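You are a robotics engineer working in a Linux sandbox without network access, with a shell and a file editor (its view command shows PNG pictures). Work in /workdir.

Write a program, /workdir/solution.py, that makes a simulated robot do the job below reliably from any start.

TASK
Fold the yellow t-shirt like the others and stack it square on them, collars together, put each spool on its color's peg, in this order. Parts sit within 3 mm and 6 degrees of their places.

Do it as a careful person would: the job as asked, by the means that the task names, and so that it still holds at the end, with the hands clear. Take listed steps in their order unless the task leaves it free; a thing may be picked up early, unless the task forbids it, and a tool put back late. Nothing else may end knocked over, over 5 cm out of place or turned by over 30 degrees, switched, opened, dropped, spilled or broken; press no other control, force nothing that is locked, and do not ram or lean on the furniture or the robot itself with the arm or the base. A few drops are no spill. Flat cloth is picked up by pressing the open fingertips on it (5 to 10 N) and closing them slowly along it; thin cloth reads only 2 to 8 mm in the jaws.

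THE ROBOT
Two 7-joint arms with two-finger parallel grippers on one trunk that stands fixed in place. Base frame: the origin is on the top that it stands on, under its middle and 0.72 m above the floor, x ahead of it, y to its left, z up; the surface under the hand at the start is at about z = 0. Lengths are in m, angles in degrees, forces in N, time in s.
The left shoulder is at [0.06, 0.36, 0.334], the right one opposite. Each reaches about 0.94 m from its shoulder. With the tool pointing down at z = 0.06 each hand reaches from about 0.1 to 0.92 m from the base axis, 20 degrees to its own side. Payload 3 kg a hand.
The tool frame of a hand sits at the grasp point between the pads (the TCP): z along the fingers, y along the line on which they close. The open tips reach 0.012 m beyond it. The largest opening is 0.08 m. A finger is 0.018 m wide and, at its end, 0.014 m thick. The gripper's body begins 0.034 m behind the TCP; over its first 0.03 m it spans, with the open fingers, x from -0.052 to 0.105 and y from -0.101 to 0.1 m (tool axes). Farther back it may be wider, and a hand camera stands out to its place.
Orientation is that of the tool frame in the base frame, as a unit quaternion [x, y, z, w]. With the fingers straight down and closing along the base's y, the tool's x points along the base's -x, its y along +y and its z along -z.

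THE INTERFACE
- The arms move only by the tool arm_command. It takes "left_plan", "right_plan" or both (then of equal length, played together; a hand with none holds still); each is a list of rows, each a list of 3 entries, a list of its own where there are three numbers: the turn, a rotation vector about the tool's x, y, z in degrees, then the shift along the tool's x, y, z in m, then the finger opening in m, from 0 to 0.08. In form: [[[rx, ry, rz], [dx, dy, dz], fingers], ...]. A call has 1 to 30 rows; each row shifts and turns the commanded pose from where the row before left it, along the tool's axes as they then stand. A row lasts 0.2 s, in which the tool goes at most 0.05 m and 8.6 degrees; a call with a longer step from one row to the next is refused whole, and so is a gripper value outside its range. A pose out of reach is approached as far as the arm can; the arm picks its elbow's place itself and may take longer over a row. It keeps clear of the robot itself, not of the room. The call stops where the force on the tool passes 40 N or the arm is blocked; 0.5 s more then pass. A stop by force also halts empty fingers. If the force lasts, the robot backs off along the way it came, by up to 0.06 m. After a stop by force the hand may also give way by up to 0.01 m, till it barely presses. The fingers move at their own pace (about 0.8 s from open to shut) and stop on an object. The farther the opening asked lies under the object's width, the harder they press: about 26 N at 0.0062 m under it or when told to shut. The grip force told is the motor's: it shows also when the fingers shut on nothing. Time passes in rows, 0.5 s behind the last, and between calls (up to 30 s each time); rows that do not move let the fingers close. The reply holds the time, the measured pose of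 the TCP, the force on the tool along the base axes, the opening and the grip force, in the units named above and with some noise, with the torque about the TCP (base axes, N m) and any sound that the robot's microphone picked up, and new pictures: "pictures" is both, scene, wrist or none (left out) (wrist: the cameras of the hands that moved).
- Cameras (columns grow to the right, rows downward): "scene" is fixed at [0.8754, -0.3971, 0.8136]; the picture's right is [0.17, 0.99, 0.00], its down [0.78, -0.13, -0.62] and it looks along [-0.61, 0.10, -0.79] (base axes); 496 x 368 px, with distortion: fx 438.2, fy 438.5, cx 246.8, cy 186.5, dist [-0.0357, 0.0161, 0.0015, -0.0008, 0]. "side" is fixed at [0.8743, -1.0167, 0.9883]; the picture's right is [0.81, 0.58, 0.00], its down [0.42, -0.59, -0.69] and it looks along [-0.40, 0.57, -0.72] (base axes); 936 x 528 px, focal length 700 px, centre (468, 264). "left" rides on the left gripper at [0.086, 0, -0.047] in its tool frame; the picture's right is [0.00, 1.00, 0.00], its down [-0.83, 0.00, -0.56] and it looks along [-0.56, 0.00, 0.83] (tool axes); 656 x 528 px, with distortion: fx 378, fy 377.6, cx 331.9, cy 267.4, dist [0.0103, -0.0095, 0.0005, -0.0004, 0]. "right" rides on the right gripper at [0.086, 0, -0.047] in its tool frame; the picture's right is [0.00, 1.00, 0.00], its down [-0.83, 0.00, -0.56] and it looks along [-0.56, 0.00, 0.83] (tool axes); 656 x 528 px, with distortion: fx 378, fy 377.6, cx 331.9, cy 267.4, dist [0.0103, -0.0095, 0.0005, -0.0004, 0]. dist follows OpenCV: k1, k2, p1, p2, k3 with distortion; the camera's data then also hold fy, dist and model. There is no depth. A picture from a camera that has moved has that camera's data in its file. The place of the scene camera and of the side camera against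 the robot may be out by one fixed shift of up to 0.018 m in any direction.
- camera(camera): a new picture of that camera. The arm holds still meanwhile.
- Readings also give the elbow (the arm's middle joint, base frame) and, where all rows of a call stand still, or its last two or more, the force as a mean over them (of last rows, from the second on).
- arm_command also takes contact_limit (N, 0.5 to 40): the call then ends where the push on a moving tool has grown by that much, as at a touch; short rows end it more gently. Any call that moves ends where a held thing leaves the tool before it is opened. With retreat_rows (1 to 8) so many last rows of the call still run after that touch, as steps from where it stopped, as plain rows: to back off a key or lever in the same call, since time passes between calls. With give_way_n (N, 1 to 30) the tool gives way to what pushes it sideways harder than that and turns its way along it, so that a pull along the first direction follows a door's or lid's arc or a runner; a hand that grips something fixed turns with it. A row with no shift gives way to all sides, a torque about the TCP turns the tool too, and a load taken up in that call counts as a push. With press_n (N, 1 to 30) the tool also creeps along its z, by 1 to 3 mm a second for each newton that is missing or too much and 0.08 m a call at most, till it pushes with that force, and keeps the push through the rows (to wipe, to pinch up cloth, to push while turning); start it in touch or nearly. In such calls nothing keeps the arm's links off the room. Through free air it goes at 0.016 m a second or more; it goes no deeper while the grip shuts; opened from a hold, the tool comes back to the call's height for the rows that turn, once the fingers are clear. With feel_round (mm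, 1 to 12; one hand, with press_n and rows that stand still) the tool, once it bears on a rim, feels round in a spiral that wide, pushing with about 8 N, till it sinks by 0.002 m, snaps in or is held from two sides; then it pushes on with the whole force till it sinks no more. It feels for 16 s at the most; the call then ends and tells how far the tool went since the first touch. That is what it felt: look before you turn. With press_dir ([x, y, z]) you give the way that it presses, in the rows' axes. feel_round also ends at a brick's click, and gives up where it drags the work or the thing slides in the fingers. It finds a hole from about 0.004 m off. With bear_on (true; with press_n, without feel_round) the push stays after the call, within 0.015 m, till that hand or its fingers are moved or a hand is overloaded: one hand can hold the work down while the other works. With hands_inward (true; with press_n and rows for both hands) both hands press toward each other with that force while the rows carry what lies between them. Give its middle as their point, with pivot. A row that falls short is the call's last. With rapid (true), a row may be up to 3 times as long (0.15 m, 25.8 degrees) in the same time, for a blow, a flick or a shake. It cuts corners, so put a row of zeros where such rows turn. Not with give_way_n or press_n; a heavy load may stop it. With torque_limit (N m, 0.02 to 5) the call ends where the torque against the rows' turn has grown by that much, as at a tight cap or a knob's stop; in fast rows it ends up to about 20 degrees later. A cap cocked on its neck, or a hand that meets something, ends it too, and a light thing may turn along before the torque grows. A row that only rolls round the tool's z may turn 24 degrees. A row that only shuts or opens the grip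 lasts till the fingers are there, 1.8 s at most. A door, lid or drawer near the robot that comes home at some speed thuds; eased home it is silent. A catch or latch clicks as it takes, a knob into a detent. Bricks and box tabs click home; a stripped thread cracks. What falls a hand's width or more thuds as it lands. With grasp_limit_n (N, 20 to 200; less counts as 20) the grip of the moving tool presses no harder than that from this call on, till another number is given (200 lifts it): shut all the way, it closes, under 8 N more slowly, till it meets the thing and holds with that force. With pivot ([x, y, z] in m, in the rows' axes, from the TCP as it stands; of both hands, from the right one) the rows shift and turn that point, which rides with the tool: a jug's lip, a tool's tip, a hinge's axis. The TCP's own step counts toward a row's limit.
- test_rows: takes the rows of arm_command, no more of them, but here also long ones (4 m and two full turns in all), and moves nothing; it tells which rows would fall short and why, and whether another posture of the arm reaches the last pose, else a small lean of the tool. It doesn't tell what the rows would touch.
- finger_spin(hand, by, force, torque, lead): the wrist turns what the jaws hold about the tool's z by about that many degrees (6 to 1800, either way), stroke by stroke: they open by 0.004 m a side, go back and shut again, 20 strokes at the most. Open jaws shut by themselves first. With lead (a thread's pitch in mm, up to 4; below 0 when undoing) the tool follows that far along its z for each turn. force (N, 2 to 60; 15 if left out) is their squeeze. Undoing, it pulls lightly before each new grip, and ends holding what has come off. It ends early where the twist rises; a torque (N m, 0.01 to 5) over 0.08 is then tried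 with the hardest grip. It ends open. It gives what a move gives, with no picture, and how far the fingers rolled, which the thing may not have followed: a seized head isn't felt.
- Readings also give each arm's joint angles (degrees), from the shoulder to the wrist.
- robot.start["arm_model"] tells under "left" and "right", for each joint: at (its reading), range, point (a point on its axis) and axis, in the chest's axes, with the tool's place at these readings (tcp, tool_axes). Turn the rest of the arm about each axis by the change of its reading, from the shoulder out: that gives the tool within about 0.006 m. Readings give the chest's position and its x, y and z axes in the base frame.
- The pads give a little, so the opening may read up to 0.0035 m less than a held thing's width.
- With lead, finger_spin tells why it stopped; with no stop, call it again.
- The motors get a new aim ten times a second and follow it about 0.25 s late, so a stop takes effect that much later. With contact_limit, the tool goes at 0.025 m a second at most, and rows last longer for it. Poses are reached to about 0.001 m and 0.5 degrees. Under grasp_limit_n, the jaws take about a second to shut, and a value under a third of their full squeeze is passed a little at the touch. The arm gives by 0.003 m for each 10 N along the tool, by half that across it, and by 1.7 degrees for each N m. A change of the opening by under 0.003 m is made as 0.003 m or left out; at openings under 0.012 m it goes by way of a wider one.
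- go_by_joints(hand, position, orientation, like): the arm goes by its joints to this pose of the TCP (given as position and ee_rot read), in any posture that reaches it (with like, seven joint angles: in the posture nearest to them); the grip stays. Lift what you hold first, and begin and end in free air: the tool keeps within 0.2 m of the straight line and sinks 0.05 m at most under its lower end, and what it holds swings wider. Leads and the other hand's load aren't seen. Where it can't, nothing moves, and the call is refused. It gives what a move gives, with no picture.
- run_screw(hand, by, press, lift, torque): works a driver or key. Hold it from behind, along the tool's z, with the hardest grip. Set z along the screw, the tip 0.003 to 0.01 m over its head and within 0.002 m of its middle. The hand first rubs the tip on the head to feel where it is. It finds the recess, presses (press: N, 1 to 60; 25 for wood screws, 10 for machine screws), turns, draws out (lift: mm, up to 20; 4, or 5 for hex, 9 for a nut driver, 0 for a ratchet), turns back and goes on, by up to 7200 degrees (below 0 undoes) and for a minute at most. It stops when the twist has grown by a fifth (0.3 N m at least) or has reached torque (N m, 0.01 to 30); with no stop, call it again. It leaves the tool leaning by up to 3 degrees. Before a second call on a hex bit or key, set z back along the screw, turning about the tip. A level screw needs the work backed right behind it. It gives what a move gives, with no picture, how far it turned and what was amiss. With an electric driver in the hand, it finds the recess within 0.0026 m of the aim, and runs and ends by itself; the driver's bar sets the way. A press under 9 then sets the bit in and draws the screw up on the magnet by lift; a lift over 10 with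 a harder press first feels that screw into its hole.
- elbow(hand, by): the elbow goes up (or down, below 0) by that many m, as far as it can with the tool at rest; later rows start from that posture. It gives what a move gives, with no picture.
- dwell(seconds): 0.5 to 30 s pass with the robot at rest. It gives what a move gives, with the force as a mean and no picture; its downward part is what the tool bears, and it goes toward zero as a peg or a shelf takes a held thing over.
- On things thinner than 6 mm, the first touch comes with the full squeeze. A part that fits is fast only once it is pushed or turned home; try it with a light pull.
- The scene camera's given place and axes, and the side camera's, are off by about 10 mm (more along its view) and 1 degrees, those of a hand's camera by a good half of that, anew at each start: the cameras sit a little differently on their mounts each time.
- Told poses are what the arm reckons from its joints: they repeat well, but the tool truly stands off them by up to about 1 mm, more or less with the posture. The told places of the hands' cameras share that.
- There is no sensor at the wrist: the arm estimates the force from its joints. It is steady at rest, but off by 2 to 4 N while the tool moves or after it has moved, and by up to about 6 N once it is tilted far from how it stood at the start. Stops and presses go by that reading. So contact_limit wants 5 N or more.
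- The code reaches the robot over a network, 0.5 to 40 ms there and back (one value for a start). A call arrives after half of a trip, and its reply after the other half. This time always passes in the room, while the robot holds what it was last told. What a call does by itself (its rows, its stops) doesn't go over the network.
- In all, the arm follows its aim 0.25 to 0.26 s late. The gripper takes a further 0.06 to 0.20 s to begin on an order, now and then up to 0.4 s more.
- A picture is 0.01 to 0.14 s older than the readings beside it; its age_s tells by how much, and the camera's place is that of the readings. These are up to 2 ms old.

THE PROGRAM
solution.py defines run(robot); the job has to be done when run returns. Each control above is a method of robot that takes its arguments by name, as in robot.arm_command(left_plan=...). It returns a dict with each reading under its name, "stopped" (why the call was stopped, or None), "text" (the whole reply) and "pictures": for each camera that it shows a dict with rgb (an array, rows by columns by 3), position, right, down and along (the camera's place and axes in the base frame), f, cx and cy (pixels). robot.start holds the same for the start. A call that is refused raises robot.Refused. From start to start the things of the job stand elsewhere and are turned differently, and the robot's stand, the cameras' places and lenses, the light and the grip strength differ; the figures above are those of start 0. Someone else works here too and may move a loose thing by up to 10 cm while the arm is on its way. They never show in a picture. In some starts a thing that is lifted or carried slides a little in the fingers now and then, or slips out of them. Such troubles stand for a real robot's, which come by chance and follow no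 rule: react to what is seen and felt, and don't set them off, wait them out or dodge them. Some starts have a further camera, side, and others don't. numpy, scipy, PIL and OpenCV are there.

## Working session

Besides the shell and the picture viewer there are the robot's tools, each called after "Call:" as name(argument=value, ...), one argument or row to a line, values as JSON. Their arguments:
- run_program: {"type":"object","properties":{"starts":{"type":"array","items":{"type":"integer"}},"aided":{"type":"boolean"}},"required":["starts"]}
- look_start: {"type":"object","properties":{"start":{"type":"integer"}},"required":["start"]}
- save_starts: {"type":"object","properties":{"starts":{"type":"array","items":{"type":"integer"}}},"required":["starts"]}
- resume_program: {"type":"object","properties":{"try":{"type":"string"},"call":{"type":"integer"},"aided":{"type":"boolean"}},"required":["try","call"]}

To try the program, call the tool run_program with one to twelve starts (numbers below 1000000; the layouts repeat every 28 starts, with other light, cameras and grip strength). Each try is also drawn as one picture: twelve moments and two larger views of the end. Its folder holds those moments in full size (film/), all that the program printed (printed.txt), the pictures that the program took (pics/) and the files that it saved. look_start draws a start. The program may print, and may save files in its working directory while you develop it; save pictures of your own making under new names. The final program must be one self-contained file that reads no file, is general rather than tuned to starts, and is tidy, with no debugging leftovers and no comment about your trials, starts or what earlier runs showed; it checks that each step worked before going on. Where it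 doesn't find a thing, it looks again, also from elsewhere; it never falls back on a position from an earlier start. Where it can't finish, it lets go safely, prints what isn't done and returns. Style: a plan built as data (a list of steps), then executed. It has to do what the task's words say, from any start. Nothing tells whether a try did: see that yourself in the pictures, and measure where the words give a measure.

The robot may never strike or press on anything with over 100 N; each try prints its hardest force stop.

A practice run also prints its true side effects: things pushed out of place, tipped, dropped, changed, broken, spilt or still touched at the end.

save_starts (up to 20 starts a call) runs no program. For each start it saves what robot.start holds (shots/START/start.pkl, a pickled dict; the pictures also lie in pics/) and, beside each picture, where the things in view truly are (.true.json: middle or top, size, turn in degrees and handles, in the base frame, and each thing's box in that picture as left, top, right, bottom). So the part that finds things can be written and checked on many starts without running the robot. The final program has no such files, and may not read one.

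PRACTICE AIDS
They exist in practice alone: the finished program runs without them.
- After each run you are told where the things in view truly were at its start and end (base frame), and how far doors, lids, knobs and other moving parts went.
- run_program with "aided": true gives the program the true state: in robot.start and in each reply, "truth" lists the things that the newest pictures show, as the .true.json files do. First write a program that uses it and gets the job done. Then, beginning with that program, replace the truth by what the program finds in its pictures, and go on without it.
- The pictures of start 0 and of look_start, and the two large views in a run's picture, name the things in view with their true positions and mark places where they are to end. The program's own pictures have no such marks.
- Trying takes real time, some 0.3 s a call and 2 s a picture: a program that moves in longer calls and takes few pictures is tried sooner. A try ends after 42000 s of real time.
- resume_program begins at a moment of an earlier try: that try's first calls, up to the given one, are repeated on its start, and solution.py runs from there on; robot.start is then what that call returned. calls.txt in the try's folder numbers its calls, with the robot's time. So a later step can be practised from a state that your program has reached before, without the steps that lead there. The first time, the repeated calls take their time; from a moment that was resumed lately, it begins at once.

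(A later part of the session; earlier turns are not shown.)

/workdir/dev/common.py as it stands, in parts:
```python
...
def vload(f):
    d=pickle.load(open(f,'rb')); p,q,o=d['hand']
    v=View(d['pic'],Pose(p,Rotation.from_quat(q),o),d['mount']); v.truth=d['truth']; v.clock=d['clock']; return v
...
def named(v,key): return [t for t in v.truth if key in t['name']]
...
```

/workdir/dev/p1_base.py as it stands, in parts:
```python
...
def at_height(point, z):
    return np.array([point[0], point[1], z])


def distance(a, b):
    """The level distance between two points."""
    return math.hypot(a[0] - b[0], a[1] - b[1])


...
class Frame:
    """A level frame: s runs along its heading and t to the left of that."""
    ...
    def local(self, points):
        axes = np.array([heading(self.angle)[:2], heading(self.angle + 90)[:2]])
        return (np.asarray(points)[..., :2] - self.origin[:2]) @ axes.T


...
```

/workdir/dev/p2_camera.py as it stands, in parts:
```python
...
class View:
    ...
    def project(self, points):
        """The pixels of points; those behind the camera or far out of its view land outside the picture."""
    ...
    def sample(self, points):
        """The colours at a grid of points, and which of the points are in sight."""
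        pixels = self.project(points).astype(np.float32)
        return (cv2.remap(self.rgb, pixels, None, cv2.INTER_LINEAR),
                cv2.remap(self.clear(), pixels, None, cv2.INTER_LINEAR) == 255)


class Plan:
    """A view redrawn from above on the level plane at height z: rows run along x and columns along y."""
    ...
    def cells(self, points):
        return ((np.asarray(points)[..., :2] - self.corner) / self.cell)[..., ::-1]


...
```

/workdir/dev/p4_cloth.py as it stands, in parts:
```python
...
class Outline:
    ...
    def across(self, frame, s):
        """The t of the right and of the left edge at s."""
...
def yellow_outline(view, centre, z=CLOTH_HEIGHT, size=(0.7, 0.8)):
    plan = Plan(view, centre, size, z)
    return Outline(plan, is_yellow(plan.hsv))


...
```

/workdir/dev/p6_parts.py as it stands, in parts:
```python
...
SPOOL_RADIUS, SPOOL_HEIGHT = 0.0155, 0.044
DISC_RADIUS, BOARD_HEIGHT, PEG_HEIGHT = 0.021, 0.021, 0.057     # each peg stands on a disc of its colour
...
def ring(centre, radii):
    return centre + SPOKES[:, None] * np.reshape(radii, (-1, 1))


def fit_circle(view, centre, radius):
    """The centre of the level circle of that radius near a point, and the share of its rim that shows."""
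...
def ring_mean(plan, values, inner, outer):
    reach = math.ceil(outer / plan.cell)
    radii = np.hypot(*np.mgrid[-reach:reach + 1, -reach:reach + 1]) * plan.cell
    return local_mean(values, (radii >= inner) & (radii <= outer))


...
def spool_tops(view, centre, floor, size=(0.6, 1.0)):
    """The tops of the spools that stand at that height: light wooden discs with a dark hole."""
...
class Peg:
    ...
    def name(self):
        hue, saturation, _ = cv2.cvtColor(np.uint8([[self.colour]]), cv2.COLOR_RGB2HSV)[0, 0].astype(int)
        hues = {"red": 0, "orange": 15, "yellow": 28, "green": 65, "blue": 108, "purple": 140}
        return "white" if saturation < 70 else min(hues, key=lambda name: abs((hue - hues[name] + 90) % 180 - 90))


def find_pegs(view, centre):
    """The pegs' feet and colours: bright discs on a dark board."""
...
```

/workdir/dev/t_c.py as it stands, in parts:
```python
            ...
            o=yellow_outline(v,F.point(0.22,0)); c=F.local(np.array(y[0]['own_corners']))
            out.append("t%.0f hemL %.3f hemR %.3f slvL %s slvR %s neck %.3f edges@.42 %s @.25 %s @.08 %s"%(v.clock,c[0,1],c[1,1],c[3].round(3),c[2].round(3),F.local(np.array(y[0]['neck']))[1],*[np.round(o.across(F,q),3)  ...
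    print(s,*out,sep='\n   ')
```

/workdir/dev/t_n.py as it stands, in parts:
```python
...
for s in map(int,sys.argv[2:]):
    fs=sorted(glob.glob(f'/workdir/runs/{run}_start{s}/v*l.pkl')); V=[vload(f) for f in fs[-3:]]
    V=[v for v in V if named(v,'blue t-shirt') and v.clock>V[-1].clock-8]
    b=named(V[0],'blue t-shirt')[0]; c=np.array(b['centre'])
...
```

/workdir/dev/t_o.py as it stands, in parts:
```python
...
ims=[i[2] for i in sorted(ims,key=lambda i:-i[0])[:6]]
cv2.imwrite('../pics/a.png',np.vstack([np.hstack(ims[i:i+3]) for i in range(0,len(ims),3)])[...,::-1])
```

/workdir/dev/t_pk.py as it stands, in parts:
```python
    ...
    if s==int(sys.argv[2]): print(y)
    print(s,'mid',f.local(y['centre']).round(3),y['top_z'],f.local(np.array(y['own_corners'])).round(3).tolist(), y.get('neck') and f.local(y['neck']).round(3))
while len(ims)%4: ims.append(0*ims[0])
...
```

View /workdir/pics/a.png

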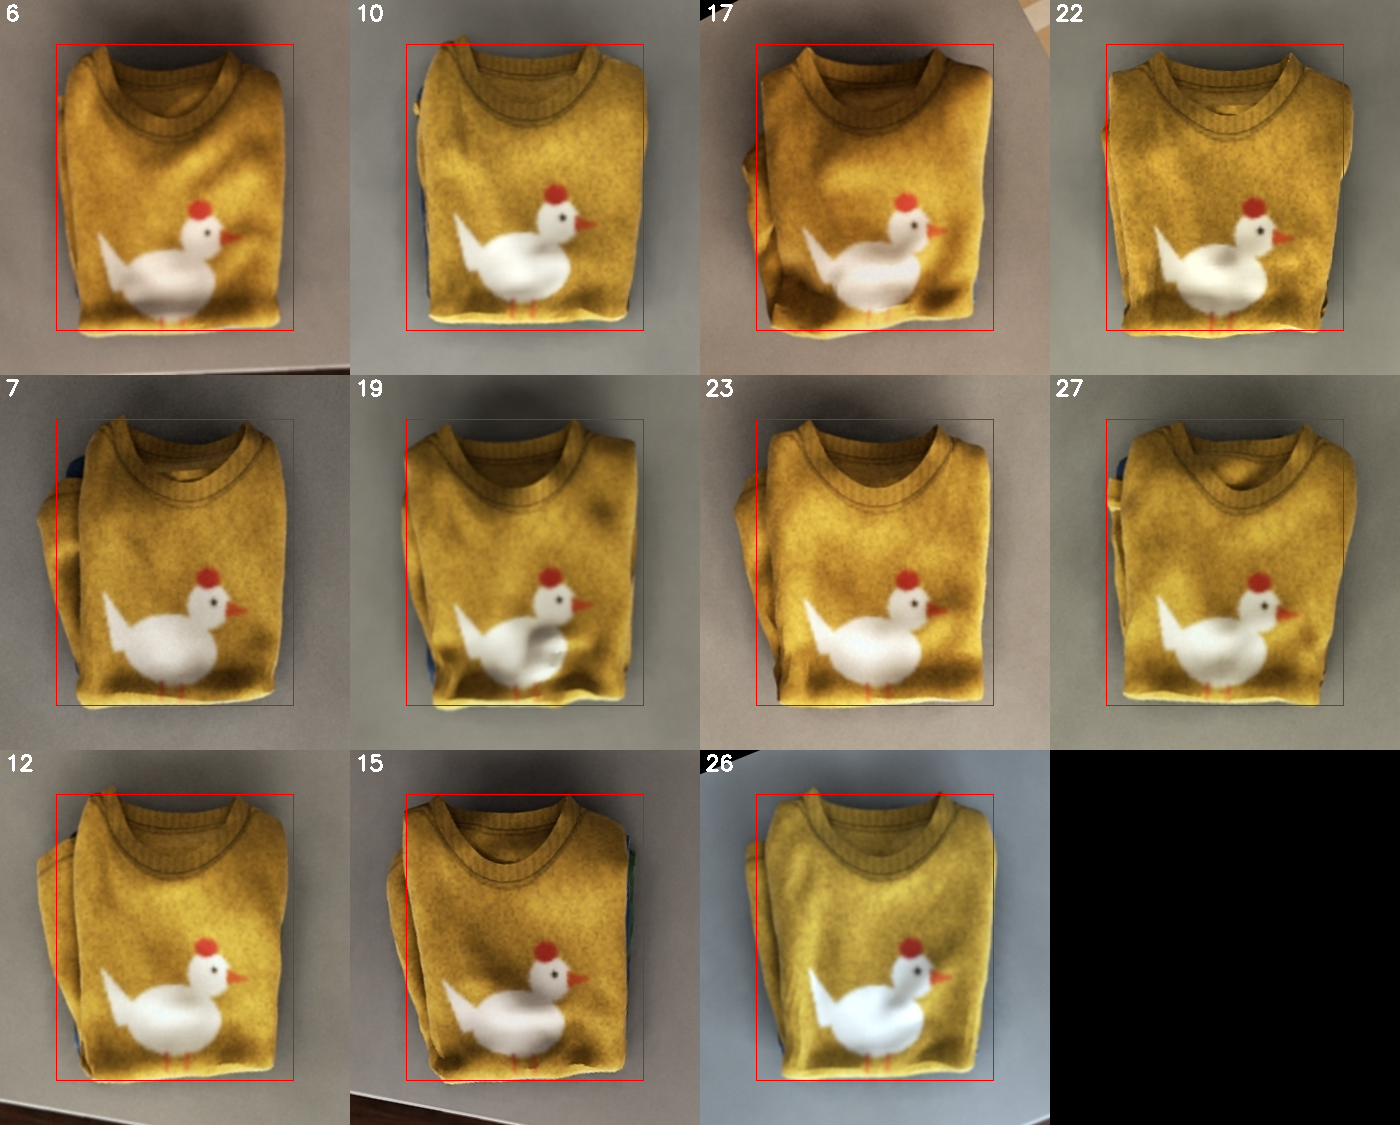

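```bash
cd /workdir/dev; cat > t_q.py <<'E'
from common import *
np.set_printoptions(suppress=True,linewidth=200)
for run,S in (('017',(0,4,9,13,2,5,11,1,3,8,25)),('019',(6,10,17,22,7,19,23,27,12,15,26))):
  for s in S:
    fs=sorted(glob.glob(f'/workdir/runs/{run}_start{s}/v*l.pkl')); V=[vload(f) for f in fs]
    P=[v for v in V if named(v,'yellow') and named(v,'yellow')[0]['centre'][2]>0.04 and named(v,'blue t-shirt')][0]
    i=V.index(P); St=V[i-1]; F1=V[i-3]
    yc=named(V[0],'yellow')[0]['centre'][1]
    y=named(St,'yellow')[0]; o=yellow_outline(St,y['centre']); f=Frame(np.array([0,y['centre'][1]]),0)
    h=o.across(f,0.565); c=o.across(f,0.2); m=np.mean(h); mc=np.mean(c)
    oc=f.local(np.array(y['own_corners']))[:,1]
    y1=named(F1,'yellow')[0]
    b=named(P,'blue t-shirt')[0]; g=Frame(np.array(b['centre']),b['yaw']-90); pc=g.local(np.array(named(P,'yellow')[0]['own_corners']))
    print(run,s,'f1 corner %.3f'%(y1['own_corners'][0][1]-yc),'| strip hem w %.3f corners'%np.ptp(h),(oc[:2]-m).round(3),'collar w %.3f sleeves'%np.ptp(c),(oc[2:]-mc).round(3),'neck %.3f'%(f.local(y['neck'])[1]-mc),'| packet hem',pc[:2,1].round(3),pc[:2,0].round(3),'slv',pc[2:,1].round(3))
E
python t_q.py
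```

```text
017 0 f1 corner 0.167 | strip hem w 0.236 corners [ 0.037 -0.12 ] collar w 0.248 sleeves [-0.197 -0.04 ] neck 0.056 | packet hem [-0.326 -0.368] [0.024 0.003] slv [-0.321 -0.187]
017 4 f1 corner 0.167 | strip hem w 0.239 corners [ 0.038 -0.122] collar w 0.253 sleeves [-0.2   -0.025] neck 0.051 | packet hem [-0.337 -0.377] [ 0.009 -0.021] slv [-0.264 -0.18 ]
017 9 f1 corner 0.167 | strip hem w 0.238 corners [ 0.038 -0.12 ] collar w 0.252 sleeves [-0.2    0.005] neck 0.053 | packet hem [-0.308 -0.368] [0.146 0.138] slv [-0.367 -0.232]
017 13 f1 corner 0.167 | strip hem w 0.240 corners [ 0.039 -0.121] collar w 0.256 sleeves [-0.197 -0.036] neck 0.056 | packet hem [-0.238 -0.3  ] [0.247 0.257] slv [-0.391 -0.261]
017 2 f1 corner 0.167 | strip hem w 0.233 corners [ 0.028 -0.117] collar w 0.248 sleeves [-0.198 -0.038] neck 0.055 | packet hem [-0.309 -0.341] [0.031 0.024] slv [-0.286 -0.177]
017 5 f1 corner 0.167 | strip hem w 0.226 corners [ 0.018 -0.113] collar w 0.246 sleeves [-0.196 -0.052] neck 0.057 | packet hem [-0.225 -0.257] [0.124 0.127] slv [-0.349 -0.208]
017 11 f1 corner 0.167 | strip hem w 0.227 corners [ 0.021 -0.116] collar w 0.242 sleeves [-0.199 -0.033] neck 0.054 | packet hem [-0.25  -0.301] [0.269 0.274] slv [-0.413 -0.284]
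017 1 f1 corner 0.167 | strip hem w 0.234 corners [ 0.032 -0.119] collar w 0.246 sleeves [-0.202 -0.02 ] neck 0.051 | packet hem [-0.266 -0.312] [0.141 0.141] slv [-0.401 -0.293]
017 3 f1 corner 0.167 | strip hem w 0.234 corners [ 0.033 -0.119] collar w 0.245 sleeves [-0.195  0.001] neck 0.057 | packet hem [-0.321 -0.364] [0.132 0.114] slv [-0.332 -0.23 ]
017 8 f1 corner 0.167 | strip hem w 0.237 corners [ 0.034 -0.121] collar w 0.253 sleeves [-0.202 -0.021] neck 0.050 | packet hem [-0.231 -0.273] [0.093 0.09 ] slv [-0.319 -0.224]
017 25 f1 corner 0.167 | strip hem w 0.236 corners [ 0.039 -0.118] collar w 0.250 sleeves [-0.197 -0.035] neck 0.056 | packet hem [-0.231 -0.267] [0.267 0.276] slv [-0.423 -0.31 ]
019 6 f1 corner 0.167 | strip hem w 0.229 corners [ 0.028 -0.114] collar w 0.237 sleeves [-0.192 -0.051] neck 0.059 | packet hem [-0.264 -0.303] [0.138 0.146] slv [-0.418 -0.287]
019 10 f1 corner 0.167 | strip hem w 0.230 corners [ 0.027 -0.116] collar w 0.238 sleeves [-0.194 -0.04 ] neck 0.059 | packet hem [-0.292 -0.344] [0.198 0.193] slv [-0.395 -0.254]
019 17 f1 corner 0.167 | strip hem w 0.230 corners [ 0.026 -0.115] collar w 0.247 sleeves [-0.194 -0.04 ] neck 0.058 | packet hem [-0.148 -0.195] [0.314 0.355] slv [-0.433 -0.31 ]
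019 22 f1 corner 0.167 | strip hem w 0.227 corners [ 0.02  -0.116] collar w 0.243 sleeves [-0.196 -0.056] neck 0.055 | packet hem [-0.32 -0.36] [0.192 0.195] slv [-0.43  -0.291]
019 7 f1 corner 0.167 | strip hem w 0.229 corners [ 0.023 -0.116] collar w 0.240 sleeves [-0.194 -0.047] neck 0.059 | packet hem [-0.251 -0.299] [0.251 0.263] slv [-0.446 -0.31 ]
019 19 f1 corner 0.167 | strip hem w 0.229 corners [ 0.026 -0.116] collar w 0.240 sleeves [-0.192 -0.053] neck 0.061 | packet hem [-0.266 -0.306] [0.24  0.247] slv [-0.416 -0.281]
019 23 f1 corner 0.167 | strip hem w 0.231 corners [ 0.031 -0.117] collar w 0.246 sleeves [-0.197 -0.028] neck 0.056 | packet hem [-0.217 -0.253] [0.287 0.301] slv [-0.424 -0.286]
019 27 f1 corner 0.167 | strip hem w 0.229 corners [ 0.021 -0.116] collar w 0.238 sleeves [-0.195 -0.052] neck 0.057 | packet hem [-0.277 -0.323] [0.13  0.129] slv [-0.369 -0.237]
019 12 f1 corner 0.167 | strip hem w 0.228 corners [ 0.029 -0.114] collar w 0.241 sleeves [-0.189 -0.06 ] neck 0.063 | packet hem [-0.274 -0.328] [0.092 0.091] slv [-0.378 -0.25 ]
019 15 f1 corner 0.167 | strip hem w 0.228 corners [ 0.029 -0.114] collar w 0.239 sleeves [-0.192 -0.055] neck 0.060 | packet hem [-0.306 -0.35 ] [0.074 0.07 ] slv [-0.381 -0.251]
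019 26 f1 corner 0.167 | strip hem w 0.230 corners [ 0.035 -0.117] collar w 0.237 sleeves [-0.195 -0.052] neck 0.056 | packet hem [-0.178 -0.218] [0.259 0.285] slv [-0.442 -0.311]
```

```bash
cd /workdir/dev; sed -i "s/named(v,'yellow')\[0\]\['centre'\]\[2\]>0.04 and/named(v,'yellow')[0]['centre'][1]>0.17 and/" t_q.py; python t_q.py
```

```text
017 0 f1 corner -0.003 | strip hem w 0.175 corners [-0.052  0.014] collar w 0.170 sleeves [-0.068  0.064] neck -0.015 | packet hem [-0.059  0.021] [-0.093 -0.088] slv [-0.032  0.045]
017 4 f1 corner -0.001 | strip hem w 0.176 corners [-0.058  0.014] collar w 0.177 sleeves [-0.061  0.044] neck -0.014 | packet hem [-0.051  0.037] [-0.077 -0.087] slv [-0.019  0.005]
017 9 f1 corner -0.003 | strip hem w 0.151 corners [-0.015 -0.002] collar w 0.165 sleeves [-0.077  0.054] neck -0.015 | packet hem [-0.047  0.013] [-0.051 -0.081] slv [-0.036  0.05 ]
017 13 f1 corner 0.127 | strip hem w 0.152 corners [-0.015  0.003] collar w 0.172 sleeves [-0.071  0.053] neck -0.014 | packet hem [-0.043  0.055] [-0.068 -0.089] slv [-0.037  0.042]
017 2 f1 corner -0.015 | strip hem w 0.179 corners [-0.05   0.028] collar w 0.177 sleeves [-0.057  0.059] neck -0.017 | packet hem [-0.039  0.028] [-0.058 -0.084] slv [-0.013  0.022]
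017 5 f1 corner -0.030 | strip hem w 0.170 corners [-0.037  0.014] collar w 0.170 sleeves [-0.072  0.064] neck -0.009 | packet hem [-0.066  0.019] [-0.08  -0.086] slv [-0.026  0.042]
017 11 f1 corner -0.023 | strip hem w 0.175 corners [-0.029  0.016] collar w 0.178 sleeves [-0.059  0.059] neck -0.015 | packet hem [-0.038  0.037] [-0.08  -0.082] slv [-0.023  0.026]
017 1 f1 corner -0.010 | strip hem w 0.181 corners [-0.033  0.019] collar w 0.182 sleeves [-0.055  0.049] neck -0.014 | packet hem [-0.039  0.036] [-0.085 -0.088] slv [-0.003  0.031]
017 3 f1 corner -0.009 | strip hem w 0.179 corners [-0.025  0.017] collar w 0.168 sleeves [-0.066  0.049] neck -0.013 | packet hem [-0.033  0.023] [-0.083 -0.085] slv [-0.029  0.047]
017 8 f1 corner -0.006 | strip hem w 0.192 corners [-0.043  0.033] collar w 0.183 sleeves [-0.057  0.038] neck -0.012 | packet hem [-0.071  0.035] [-0.084 -0.076] slv [-0.005  0.015]
017 25 f1 corner -0.005 | strip hem w 0.185 corners [-0.034  0.025] collar w 0.174 sleeves [-0.064  0.049] neck -0.012 | packet hem [-0.055  0.071] [-0.085 -0.072] slv [-0.01   0.015]
019 6 f1 corner -0.016 | strip hem w 0.169 corners [-0.027  0.013] collar w 0.161 sleeves [-0.076  0.056] neck -0.009 | packet hem [-0.027  0.015] [-0.074 -0.092] slv [-0.035  0.063]
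019 10 f1 corner -0.018 | strip hem w 0.169 corners [-0.031  0.014] collar w 0.157 sleeves [-0.079  0.062] neck -0.015 | packet hem [-0.036  0.058] [-0.09  -0.089] slv [-0.043  0.055]
019 17 f1 corner -0.020 | strip hem w 0.151 corners [-0.004  0.001] collar w 0.157 sleeves [-0.082  0.048] neck -0.017 | packet hem [-0.057  0.047] [-0.056 -0.071] slv [-0.049  0.058]
019 22 f1 corner -0.024 | strip hem w 0.166 corners [-0.035  0.012] collar w 0.159 sleeves [-0.082  0.058] neck -0.011 | packet hem [-0.041  0.049] [-0.077 -0.075] slv [-0.035  0.048]
019 7 f1 corner -0.022 | strip hem w 0.175 corners [-0.022  0.023] collar w 0.152 sleeves [-0.087  0.049] neck -0.011 | packet hem [-0.051  0.041] [-0.071 -0.09 ] slv [-0.043  0.062]
019 19 f1 corner -0.020 | strip hem w 0.179 corners [-0.036  0.021] collar w 0.151 sleeves [-0.088  0.046] neck -0.011 | packet hem [-0.062  0.043] [-0.08  -0.089] slv [-0.029  0.057]
019 23 f1 corner -0.012 | strip hem w 0.172 corners [-0.025  0.016] collar w 0.157 sleeves [-0.082  0.055] neck -0.014 | packet hem [-0.066  0.04 ] [-0.079 -0.093] slv [-0.055  0.06 ]
019 27 f1 corner -0.023 | strip hem w 0.172 corners [-0.017  0.02 ] collar w 0.154 sleeves [-0.085  0.047] neck -0.007 | packet hem [-0.035  0.055] [-0.064 -0.09 ] slv [-0.041  0.047]
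019 12 f1 corner -0.018 | strip hem w 0.173 corners [-0.022  0.022] collar w 0.145 sleeves [-0.098  0.032] neck -0.004 | packet hem [-0.077  0.048] [-0.083 -0.083] slv [-0.057  0.05 ]
019 15 f1 corner -0.018 | strip hem w 0.174 corners [-0.021  0.022] collar w 0.151 sleeves [-0.088  0.044] neck -0.009 | packet hem [-0.074  0.031] [-0.08 -0.09] slv [-0.064  0.055]
019 26 f1 corner -0.007 | strip hem w 0.168 corners [-0.04   0.019] collar w 0.146 sleeves [-0.094  0.045] neck -0.008 | packet hem [-0.058  0.047] [-0.082 -0.081] slv [-0.052  0.05 ]
```

```bash
cd /workdir/dev
cat > t_r.py <<'E'
from common import *
np.set_printoptions(suppress=True,linewidth=200)
s=int(sys.argv[1]); t0,t1=map(float,sys.argv[2:4]); ims=[]
for f in sorted(glob.glob(f'/workdir/runs/019_start{s}/v*r.pkl')):
    v=vload(f)
    if not t0<=v.clock<=t1: continue
    T=named(v,'darning'); tops=spool_tops(v,[0.34,-0.35],0.0)
    print(f[-9:-4],round(v.clock),v.hand.position.round(3),'fp',[p.round(3)[:2].tolist() for p in tops if min([1]+[distance(t['centre'],p) for t in T])>0.006],'miss',[t['name'][:4] for t in T if min([1]+[distance(t['centre'],p) for p in tops])>0.006],len(T))
    im=v.rgb.copy()
    for p in tops: cv2.circle(im,v.project(p).astype(int).tolist(),4,(0,255,0),-1)
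    cv2.putText(im,f[-9:-4],(5,20),0,.7,(255,255,255),2); ims.append(im)
ims=[ims[int(i)] for i in sys.argv[4:]]
if ims:
  while len(ims)%2: ims.append(0*ims[0])
  cv2.imwrite('../pics/a.png',np.vstack([np.hstack(ims[i:i+2]) for i in range(0,len(ims),2)])[...,::-1])
E
python t_r.py 15 165 209 1 2 3 10
```

```text
v021r 174 [ 0.365 -0.551  0.252] fp [] miss ['red '] 6
v022r 177 [ 0.533 -0.548  0.381] fp [] miss [] 6
v023r 181 [ 0.48  -0.7    0.277] fp [] miss [] 6
v024r 184 [ 0.48  -0.402  0.277] fp [] miss [] 6
v025r 188 [ 0.413 -0.63   0.301] fp [] miss ['whit'] 6
v026r 191 [ 0.374 -0.47   0.3  ] fp [] miss [] 6
v027r 195 [ 0.513 -0.291  0.301] fp [] miss ['purp'] 6
v028r 198 [ 0.353 -0.231  0.301] fp [] miss ['red ', 'whit', 'purp'] 6
v029r 200 [ 0.373 -0.09   0.3  ] fp [] miss ['gree', 'whit', 'blue', 'oran', 'purp'] 6
v030r 204 [ 0.514 -0.049  0.301] fp [] miss ['red ', 'gree', 'whit', 'blue', 'oran', 'purp'] 6
v031r 208 [ 0.486 -0.369  0.086] fp [] miss ['gree', 'whit', 'blue', 'purp'] 6
```

View /workdir/pics/a.png

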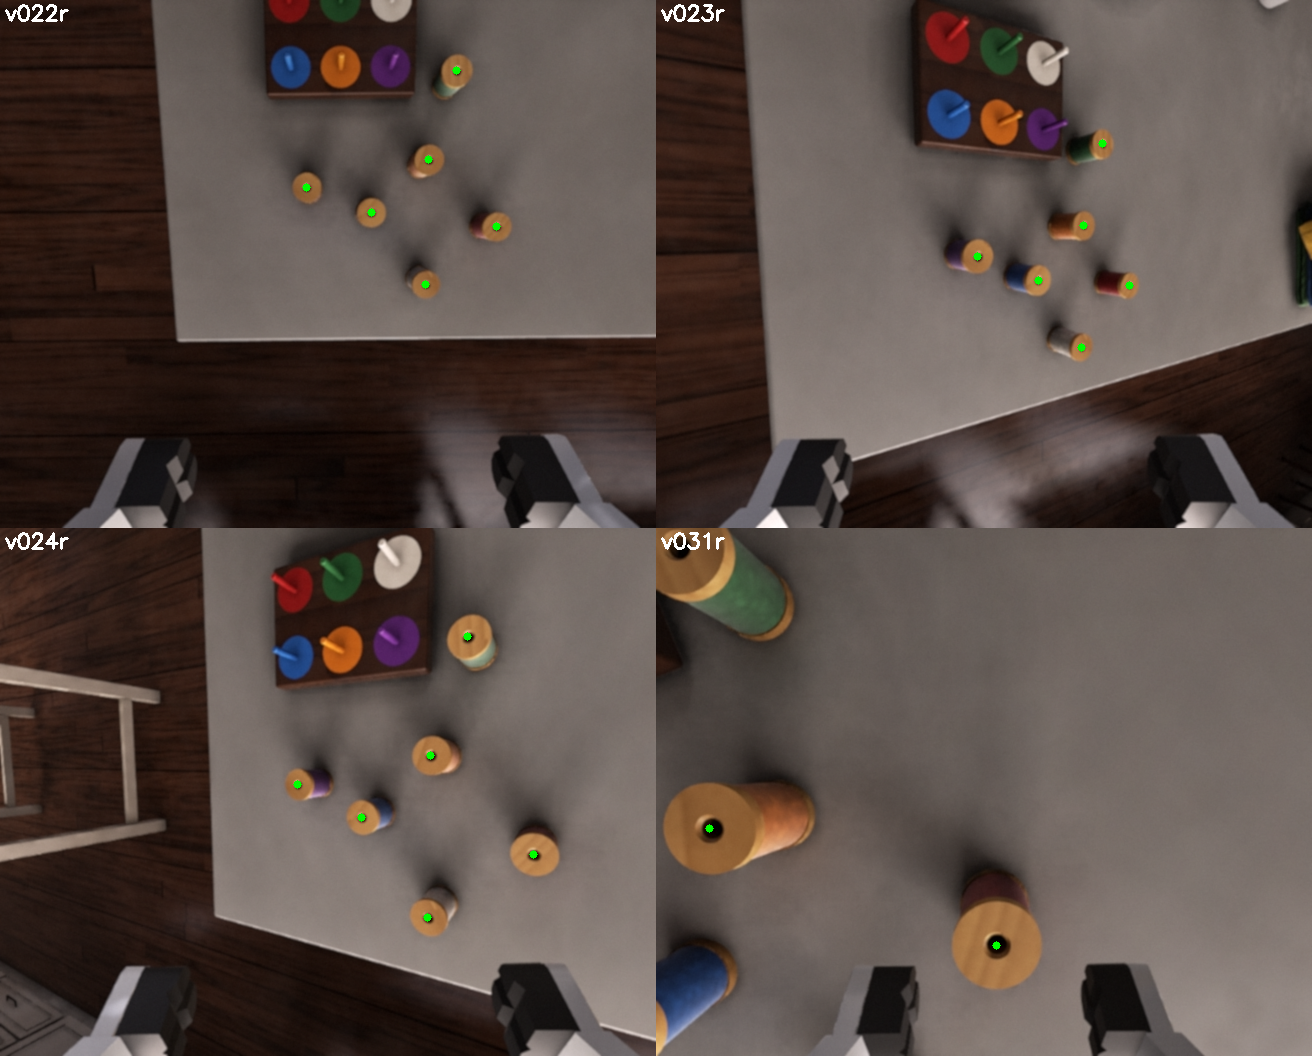

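```bash
cd /workdir/dev; cat > t_s.py <<'E'
from common import *
np.set_printoptions(suppress=True,linewidth=200)
ims=[]
for run,S in (('017',(0,4,9,13,2,5,11,18,1,3,8,25)),('019',(6,10,17,22,7,19,23,27,12,15,21,26))):
  for s in S:
    out=[]
    for f in sorted(glob.glob(f'/workdir/runs/{run}_start{s}/v00[5-8]r.pkl')):
        v=vload(f); b=named(v,'board')[0]['centre']; P=find_pegs(v,b)
        out.append((f[-6],''.join(p.name[0] for p in sorted(P,key=lambda p:(round(p.foot[0]/.07),p.foot[1]))),(np.mean([p.foot for p in P],0)-b)[:2].round(4).tolist()))
        if s in (15,23): ims.append(v.rgb)
    print(run,s,out)
ims=ims[:4]
cv2.imwrite('../pics/a.png',np.vstack([np.hstack(ims[i:i+2]) for i in range(0,len(ims),2)])[...,::-1])
E
python t_s.py
```

```text
017 0 [('5', 'rbgowp', [0.0007, 0.0003]), ('6', 'rbgowp', [0.0009, 0.0002])]
017 4 [('5', 'brogpw', [0.0002, -0.0015]), ('6', 'brgopw', [-0.0001, -0.0016])]
017 9 [('5', 'rbgowp', [-0.0008, 0.0001]), ('6', 'rbgowp', [-0.0008, 0.0004])]
017 13 [('5', 'brogpw', [0.0013, -0.0007]), ('6', 'brogpw', [0.001, -0.0006])]
017 2 [('5', 'rbgowp', [-0.0005, 0.0004]), ('6', 'rbgowp', [-0.0002, 0.0005])]
017 5 [('5', 'brogpw', [0.001, -0.0006]), ('6', 'brogpw', [0.001, -0.0004])]
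017 11 [('5', 'brogwp', [-0.0017, -0.0003]), ('6', 'brogpw', [-0.0016, -0.0004])]
017 18 [('5', 'rbgop', [0.006, -0.0101]), ('6', 'brgowp', [-0.0009, 0.0009])]
017 1 [('5', 'rbgowp', [0.0, 0.0007]), ('6', 'rbgowp', [-0.0001, 0.0011])]
017 3 [('5', 'rbgowp', [0.0003, 0.001]), ('6', 'rbgowp', [0.0001, 0.0007])]
017 8 [('5', 'brogwp', [-0.0011, -0.001]), ('6', 'brogwp', [-0.001, -0.001])]
017 25 [('5', 'rbgowp', [0.0003, 0.0011]), ('6', 'rbgowp', [0.0003, 0.001])]
019 6 [('5', 'rbgowp', [0.0001, -0.0001]), ('6', 'rbgowp', [-0.0003, 0.0001])]
019 10 [('5', 'rbgowp', [-0.0014, -0.0006]), ('6', 'rbgowp', [-0.0012, -0.0004])]
019 17 [('5', 'rbgowp', [-0.0003, 0.0014]), ('6', 'rbgowp', [-0.0003, 0.0015])]
019 22 [('5', 'brogwp', [0.0006, -0.0009]), ('6', 'brogpw', [0.0004, -0.0007])]
019 7 [('5', 'rbgowp', [-0.0002, 0.0001]), ('6', 'rbgowp', [-0.0001, 0.0002])]
019 19 [('5', 'brogpw', [-0.0005, 0.0004]), ('6', 'brogpw', [-0.0008, 0.0007])]
019 23 [('5', 'rgowpb', [0.0019, 0.0004]), ('6', 'rbgoop', [0.0017, 0.0005])]
019 27 [('5', 'rbgowp', [0.0009, 0.0008]), ('6', 'rbgowp', [0.0007, 0.0008])]
019 12 [('5', 'brogpw', [0.0004, 0.0015]), ('6', 'brogpw', [0.0, 0.0017])]
019 15 [('5', 'rbgp', [-0.0007, -0.0127]), ('6', 'brgop', [0.0059, -0.0101])]
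019 21 [('5', 'brgowp', [0.0003, 0.0014]), ('6', 'brgowp', [-0.0, 0.0012])]
019 26 [('5', 'brogpw', [0.0004, 0.0019]), ('6', 'brogpw', [0.0002, 0.0015])]
```

View /workdir/pics/a.png

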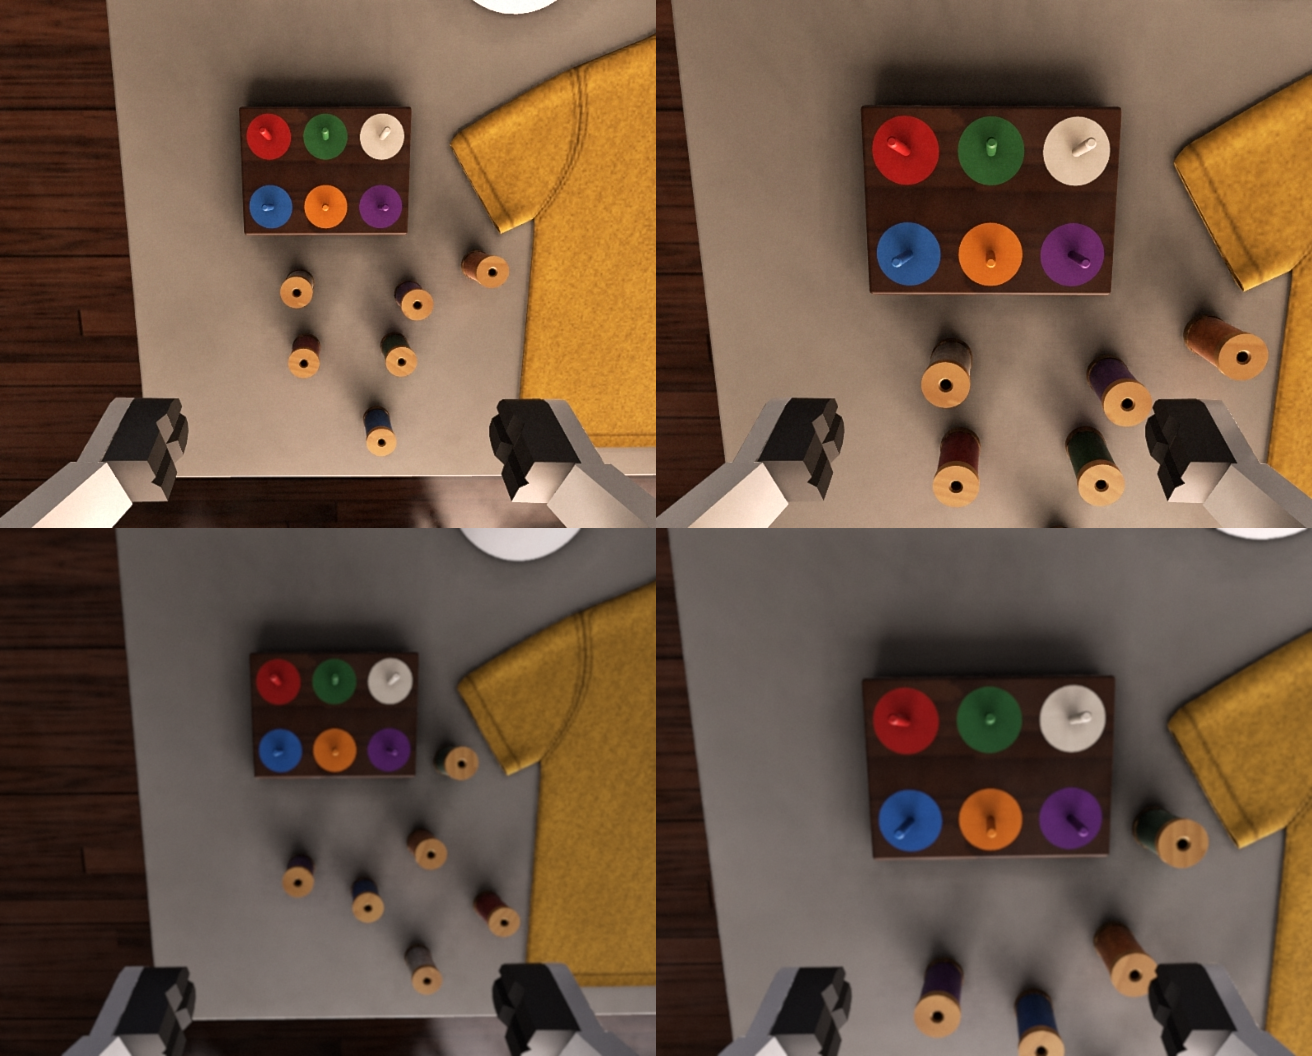

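```bash
cd /workdir/dev; cat > t_t.py <<'E'
from common import *
np.set_printoptions(suppress=True,linewidth=200)
ims=[]
for s,t in ((17,237),(21,624),(26,194),(26,222),(27,340),(23,272)):
    V=[v for v in (vload(f) for f in sorted(glob.glob(f'/workdir/runs/019_start{s}/v*r.pkl'))) if abs(v.clock-t)<1.5]; v=V[-1]
    T=named(v,'darning'); c=v.hand.position
    tops=spool_tops(v,c,0.0,(0.2,0.2)); tb=spool_tops(v,c,0.021,(0.2,0.2))
    print(s,t,c.round(3),'tops',[p.round(3)[:2].tolist() for p in tops],'tb',[p.round(3)[:2].tolist() for p in tb],[(x['name'][:3],x['centre'][:2],round(fit_circle(v,at_height(x['centre'],.044),SPOOL_RADIUS)[1],2)) for x in T if distance(x['centre'],c)<0.13])
    im=v.rgb.copy()
    for p in tops: cv2.circle(im,v.project(p).astype(int).tolist(),4,(0,255,0),-1)
    cv2.putText(im,str(s),(5,20),0,.7,(255,255,255),2); ims.append(cv2.resize(im,None,fx=.7,fy=.7,interpolation=cv2.INTER_AREA))
cv2.imwrite('../pics/a.png',np.vstack([np.hstack(ims[i:i+3]) for i in range(0,len(ims),3)])[...,::-1])
v=vload('/workdir/runs/019_start15/v006r.pkl')
for x in(-.0335,.0335):
  for y in(-.0545,0,.0545):
    c=np.array([.28+x,-.54+y,.021]); radii=np.arange(.017,.025,.0001); rgb,_=v.sample(ring(c,radii))
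    ch=np.linalg.norm(gaussian_filter1d(rgb.astype(float),3,axis=1,order=1),axis=2); print(x,y,np.median(radii[ch.argmax(1)]).round(4),np.median(ch.max(1)).round(2),fit_circle(v,c,DISC_RADIUS)[1])
E
python t_t.py
```

```text
17 237 [ 0.384 -0.559  0.085] tops [[0.386, -0.559]] tb [[0.319, -0.469]] [('red', [0.392, -0.458], np.float64(0.56)), ('whi', [0.386, -0.561], np.float64(1.0))]
21 624 [ 0.398 -0.455  0.085] tops [[0.398, -0.455]] tb [[0.314, -0.484], [0.323, -0.509]] [('ora', [0.398, -0.456], np.float64(0.98)), ('pur', [0.315, -0.485], np.float64(0.37))]
26 194 [ 0.395 -0.359  0.085] tops [[0.393, -0.361]] tb [[0.323, -0.412]] [('red', [0.393, -0.362], np.float64(1.0)), ('gre', [0.446, -0.349], np.float64(0.41)), ('whi', [0.406, -0.428], 0.0)]
26 222 [ 0.394 -0.36   0.085] tops [[0.393, -0.361]] tb [[0.323, -0.413]] [('red', [0.393, -0.362], np.float64(1.0)), ('gre', [0.446, -0.349], np.float64(0.39)), ('whi', [0.406, -0.428], 0.0)]
27 340 [ 0.441 -0.299  0.084] tops [[0.376, -0.279]] tb [] [('red', [0.376, -0.28], np.float64(1.0)), ('ora', [0.554, -0.344], 0.0), ('pur', [0.423, -0.409], np.float64(0.58))]
23 272 [ 0.415 -0.195  0.085] tops [[0.415, -0.127]] tb [] [('whi', [0.414, -0.129], np.float64(0.98))]
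-0.0335 -0.0545 0.0213 3.56 0.9888888888888889
-0.0335 0 0.0213 2.46 1.0
-0.0335 0.0545 0.0214 12.24 0.6111111111111112
0.0335 -0.0545 0.0215 5.08 0.7222222222222222
0.0335 0 0.0214 7.11 0.7
0.0335 0.0545 0.0216 3.24 0.9888888888888889
```

View /workdir/pics/a.png

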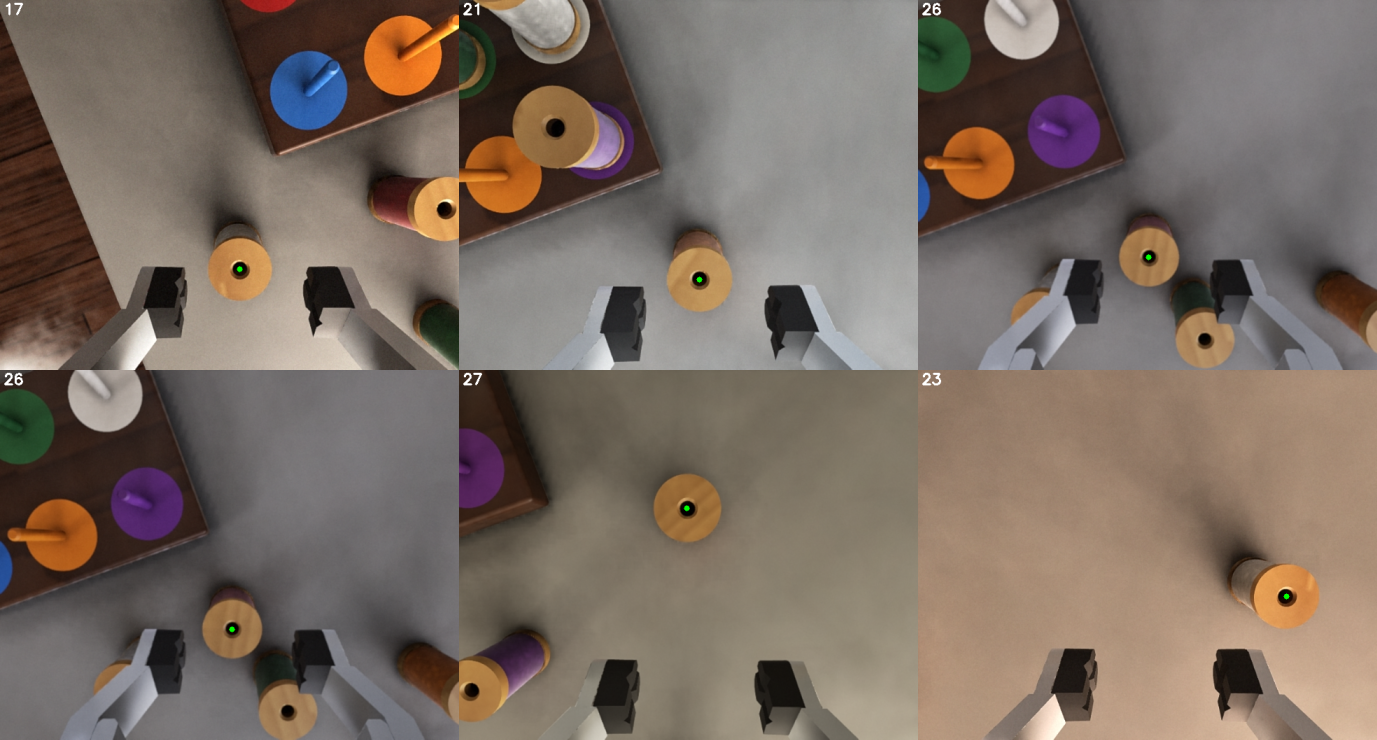

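```bash
cd /workdir/dev; nproc
cat > t_u.py <<'E'
from common import *
import multiprocessing as mp
cv2.setNumThreads(1)
def aug(v,k):
    if k==0: return v
    rng=np.random.default_rng(int(v.clock*10)+k)
    im=(v.rgb/255.)**2.2
    im=cv2.GaussianBlur(im,(0,0),rng.uniform(.3,1.1)); w=rng.uniform(-1,1)*.22; g=rng.uniform(-.06,.06)
    im=im*[np.exp(w),np.exp(g),np.exp(-w)]*np.exp(rng.uniform(-.7,.5))
    v.rgb=np.clip(np.clip(im,0,1)**(1/2.2)*255+rng.normal(0,rng.uniform(0,3),im.shape),0,255).astype(np.uint8); return v
def visible(v,p,r):
    return v.sample(ring(p,[r+.002]))[1].all()
def feats(v,c,floor):
    plan = Plan(v, c, (0.6,0.8), floor + SPOOL_HEIGHT); bright = plan.hsv[..., 2]
    hole = 1 - ring_mean(plan, bright, 0, 0.002) / (ring_mean(plan, bright, 0.007, 0.012) + 1)
    return plan,hole
def one(a):
    f,k=a; v=aug(vload(f),k); T=named(v,'darning'); B=named(v,'board'); out=[]
    if not v.truth or v.hand.opening<0.035 or not T: return out
    c=np.array([0.34,-0.35 if B and B[0]['centre'][1]<-.5 else -0.27])
    for floor in (0,0.021):
        true=[at_height(t['centre'],floor+.044) for t in T if abs(t['centre'][2]-floor-.022)<.003 and abs(t.get('tilt',0))<10]
        plan,hole=feats(v,c,floor)
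        tops=spool_tops(v,c,floor,(0.6,0.8))
        for p in tops:
            onb=bool(B) and abs(p[0]-B[0]['centre'][0])<.066 and abs(p[1]-B[0]['centre'][1])<.087
            if onb!=(floor>0): continue
            e=min([1]+[distance(p,q) for q in true]); i,j=plan.cells(p).round().astype(int)
            out.append(('tp' if e<.005 else 'fp',f,k,floor,np.linalg.norm(p-v.position),hole[max(j-2,0):j+3,max(i-2,0):i+3].max(),fit_circle(v,p,SPOOL_RADIUS)[1],e,p))
        for q in true:
            if visible(v,q,SPOOL_RADIUS) and min([1]+[distance(p,q) for p in tops])>=.005:
                d=q-v.position; out.append(('fn',f,k,floor,np.linalg.norm(d),np.degrees(np.arccos(-d[2]/np.linalg.norm(d))),0,0,q))
    return out
if __name__=='__main__':
    fs=[f for r in ('015','017','019') for f in sorted(glob.glob(f'/workdir/runs/{r}_start*/v*r.pkl')) if 5<=int(f[-8:-5])<75]
    fs=fs[::int(sys.argv[1])]
    with mp.Pool() as P: R=sum(P.map(one,[(f,k) for f in fs for k in (0,1)],8),[])
    pickle.dump(R,open('tu.pkl','wb'))
    for k in (0,1):
        tp=np.array([r[4:8] for r in R if r[0]=='tp' and r[2]==k]); fp=[r for r in R if r[0]=='fp' and r[2]==k]; fn=[r for r in R if r[0]=='fn' and r[2]==k]
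        print('aug',k,'tp',len(tp),'fp',len(fp),'fn',len(fn),'fn steep&near',sum(r[5]<35 and r[4]<.47 for r in fn))
        for lo,hi in((0,.2),(.2,.3),(.3,.4),(.4,.7)):
            m=(tp[:,0]>lo)&(tp[:,0]<=hi); print('  ',lo,hi,m.sum(),'hole',np.percentile(tp[m,1],[0,1,10,50]).round(2),'share',np.percentile(tp[m,2],[0,1,10,50]).round(2),'fn',sum(lo<r[4]<=hi and r[5]<35 for r in fn))
        for r in fp[:14]: print('   fp',r[1][14:],r[3],np.round(r[4:8],3),r[8].round(3))
E
time python t_u.py 2
```

```text
2
aug 0 tp 2207 fp 94 fn 5 fn steep&near 0
   0 0.2 384 hole [0.88 0.89 0.91 0.94] share [0.44 0.54 0.8  0.92] fn 0
   0.2 0.3 181 hole [0.85 0.86 0.89 0.92] share [0.56 0.59 0.78 0.9 ] fn 0
   0.3 0.4 871 hole [0.65 0.75 0.82 0.89] share [0.44 0.5  0.81 0.91] fn 0
   0.4 0.7 771 hole [0.58 0.64 0.75 0.85] share [0.58 0.67 0.81 0.9 ] fn 5
   fp 015_start0/v027r.pkl 0.021 [0.156 0.506 0.556 0.042] [ 0.287 -0.542  0.065]
   fp 015_start0/v047r.pkl 0 [0.54  0.868 0.444 0.216] [ 0.301 -0.488  0.044]
   fp 015_start0/v049r.pkl 0 [0.563 0.851 0.489 0.222] [ 0.3   -0.482  0.044]
   fp 015_start0/v055r.pkl 0 [0.54  0.889 0.5   0.216] [ 0.301 -0.488  0.044]
   fp 015_start0/v057r.pkl 0 [0.565 0.883 0.489 0.222] [ 0.301 -0.482  0.044]
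   fp 015_start11/v032r.pkl 0.021 [0.173 0.53  0.444 0.047] [ 0.282 -0.416  0.065]
   fp 015_start13/v005r.pkl 0 [0.441 0.887 0.833 0.005] [ 0.566 -0.412  0.044]
   fp 015_start13/v015r.pkl 0.021 [0.144 0.519 0.867 0.065] [ 0.289 -0.545  0.065]
   fp 015_start13/v033r.pkl 0.021 [0.127 0.402 1.    0.05 ] [ 0.306 -0.546  0.065]
   fp 015_start18/v033r.pkl 0.021 [0.154 0.421 0.467 0.054] [ 0.305 -0.54   0.065]
   fp 015_start25/v038r.pkl 0 [0.535 0.863 0.444 0.086] [ 0.299 -0.484  0.044]
   fp 015_start25/v040r.pkl 0 [0.56  0.87  0.444 0.081] [ 0.299 -0.478  0.044]
   fp 015_start25/v046r.pkl 0 [0.536 0.892 0.5   0.086] [ 0.299 -0.484  0.044]
   fp 015_start25/v058r.pkl 0 [0.56  0.877 0.422 0.281] [ 0.299 -0.48   0.044]
aug 1 tp 2194 fp 109 fn 12 fn steep&near 2
   0 0.2 383 hole [0.87 0.87 0.9  0.93] share [0.5  0.54 0.75 0.91] fn 0
   0.2 0.3 181 hole [0.75 0.77 0.84 0.89] share [0.48 0.51 0.66 0.86] fn 0
   0.3 0.4 866 hole [0.57 0.64 0.72 0.83] share [0.44 0.5  0.7  0.87] fn 1
   0.4 0.7 764 hole [0.34 0.52 0.64 0.76] share [0.43 0.52 0.69 0.83] fn 6
   fp 015_start0/v027r.pkl 0.021 [0.156 0.501 0.522 0.042] [ 0.287 -0.542  0.065]
   fp 015_start0/v047r.pkl 0 [0.541 0.776 0.444 0.216] [ 0.3   -0.488  0.044]
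   fp 015_start0/v049r.pkl 0 [0.563 0.794 0.411 0.221] [ 0.3   -0.483  0.044]
   fp 015_start0/v057r.pkl 0 [0.565 0.818 0.511 0.221] [ 0.3   -0.483  0.044]
   fp 015_start13/v005r.pkl 0 [0.441 0.786 0.811 0.005] [ 0.566 -0.412  0.044]
   fp 015_start13/v015r.pkl 0.021 [0.136 0.33  0.956 0.09 ] [ 0.241 -0.504  0.065]
   fp 015_start13/v015r.pkl 0.021 [0.144 0.522 0.867 0.065] [ 0.289 -0.545  0.065]
   fp 015_start13/v021r.pkl 0.021 [0.126 0.396 1.    0.05 ] [ 0.24  -0.491  0.065]
   fp 015_start13/v033r.pkl 0.021 [0.127 0.397 1.    0.05 ] [ 0.306 -0.546  0.065]
   fp 015_start18/v027r.pkl 0.021 [0.17  0.472 0.5   0.041] [ 0.289 -0.541  0.065]
   fp 015_start18/v033r.pkl 0.021 [0.154 0.333 0.489 0.052] [ 0.304 -0.542  0.065]
   fp 015_start2/v017r.pkl 0.021 [0.11  0.338 0.589 0.094] [ 0.316 -0.499  0.065]
   fp 015_start22/v026r.pkl 0.021 [0.155 0.325 0.467 0.05 ] [ 0.241 -0.391  0.065]
   fp 015_start25/v038r.pkl 0 [0.535 0.722 0.5   0.085] [ 0.299 -0.483  0.044]
real	8m50.014s
user	15m31.575s
sys	1m48.235s
```

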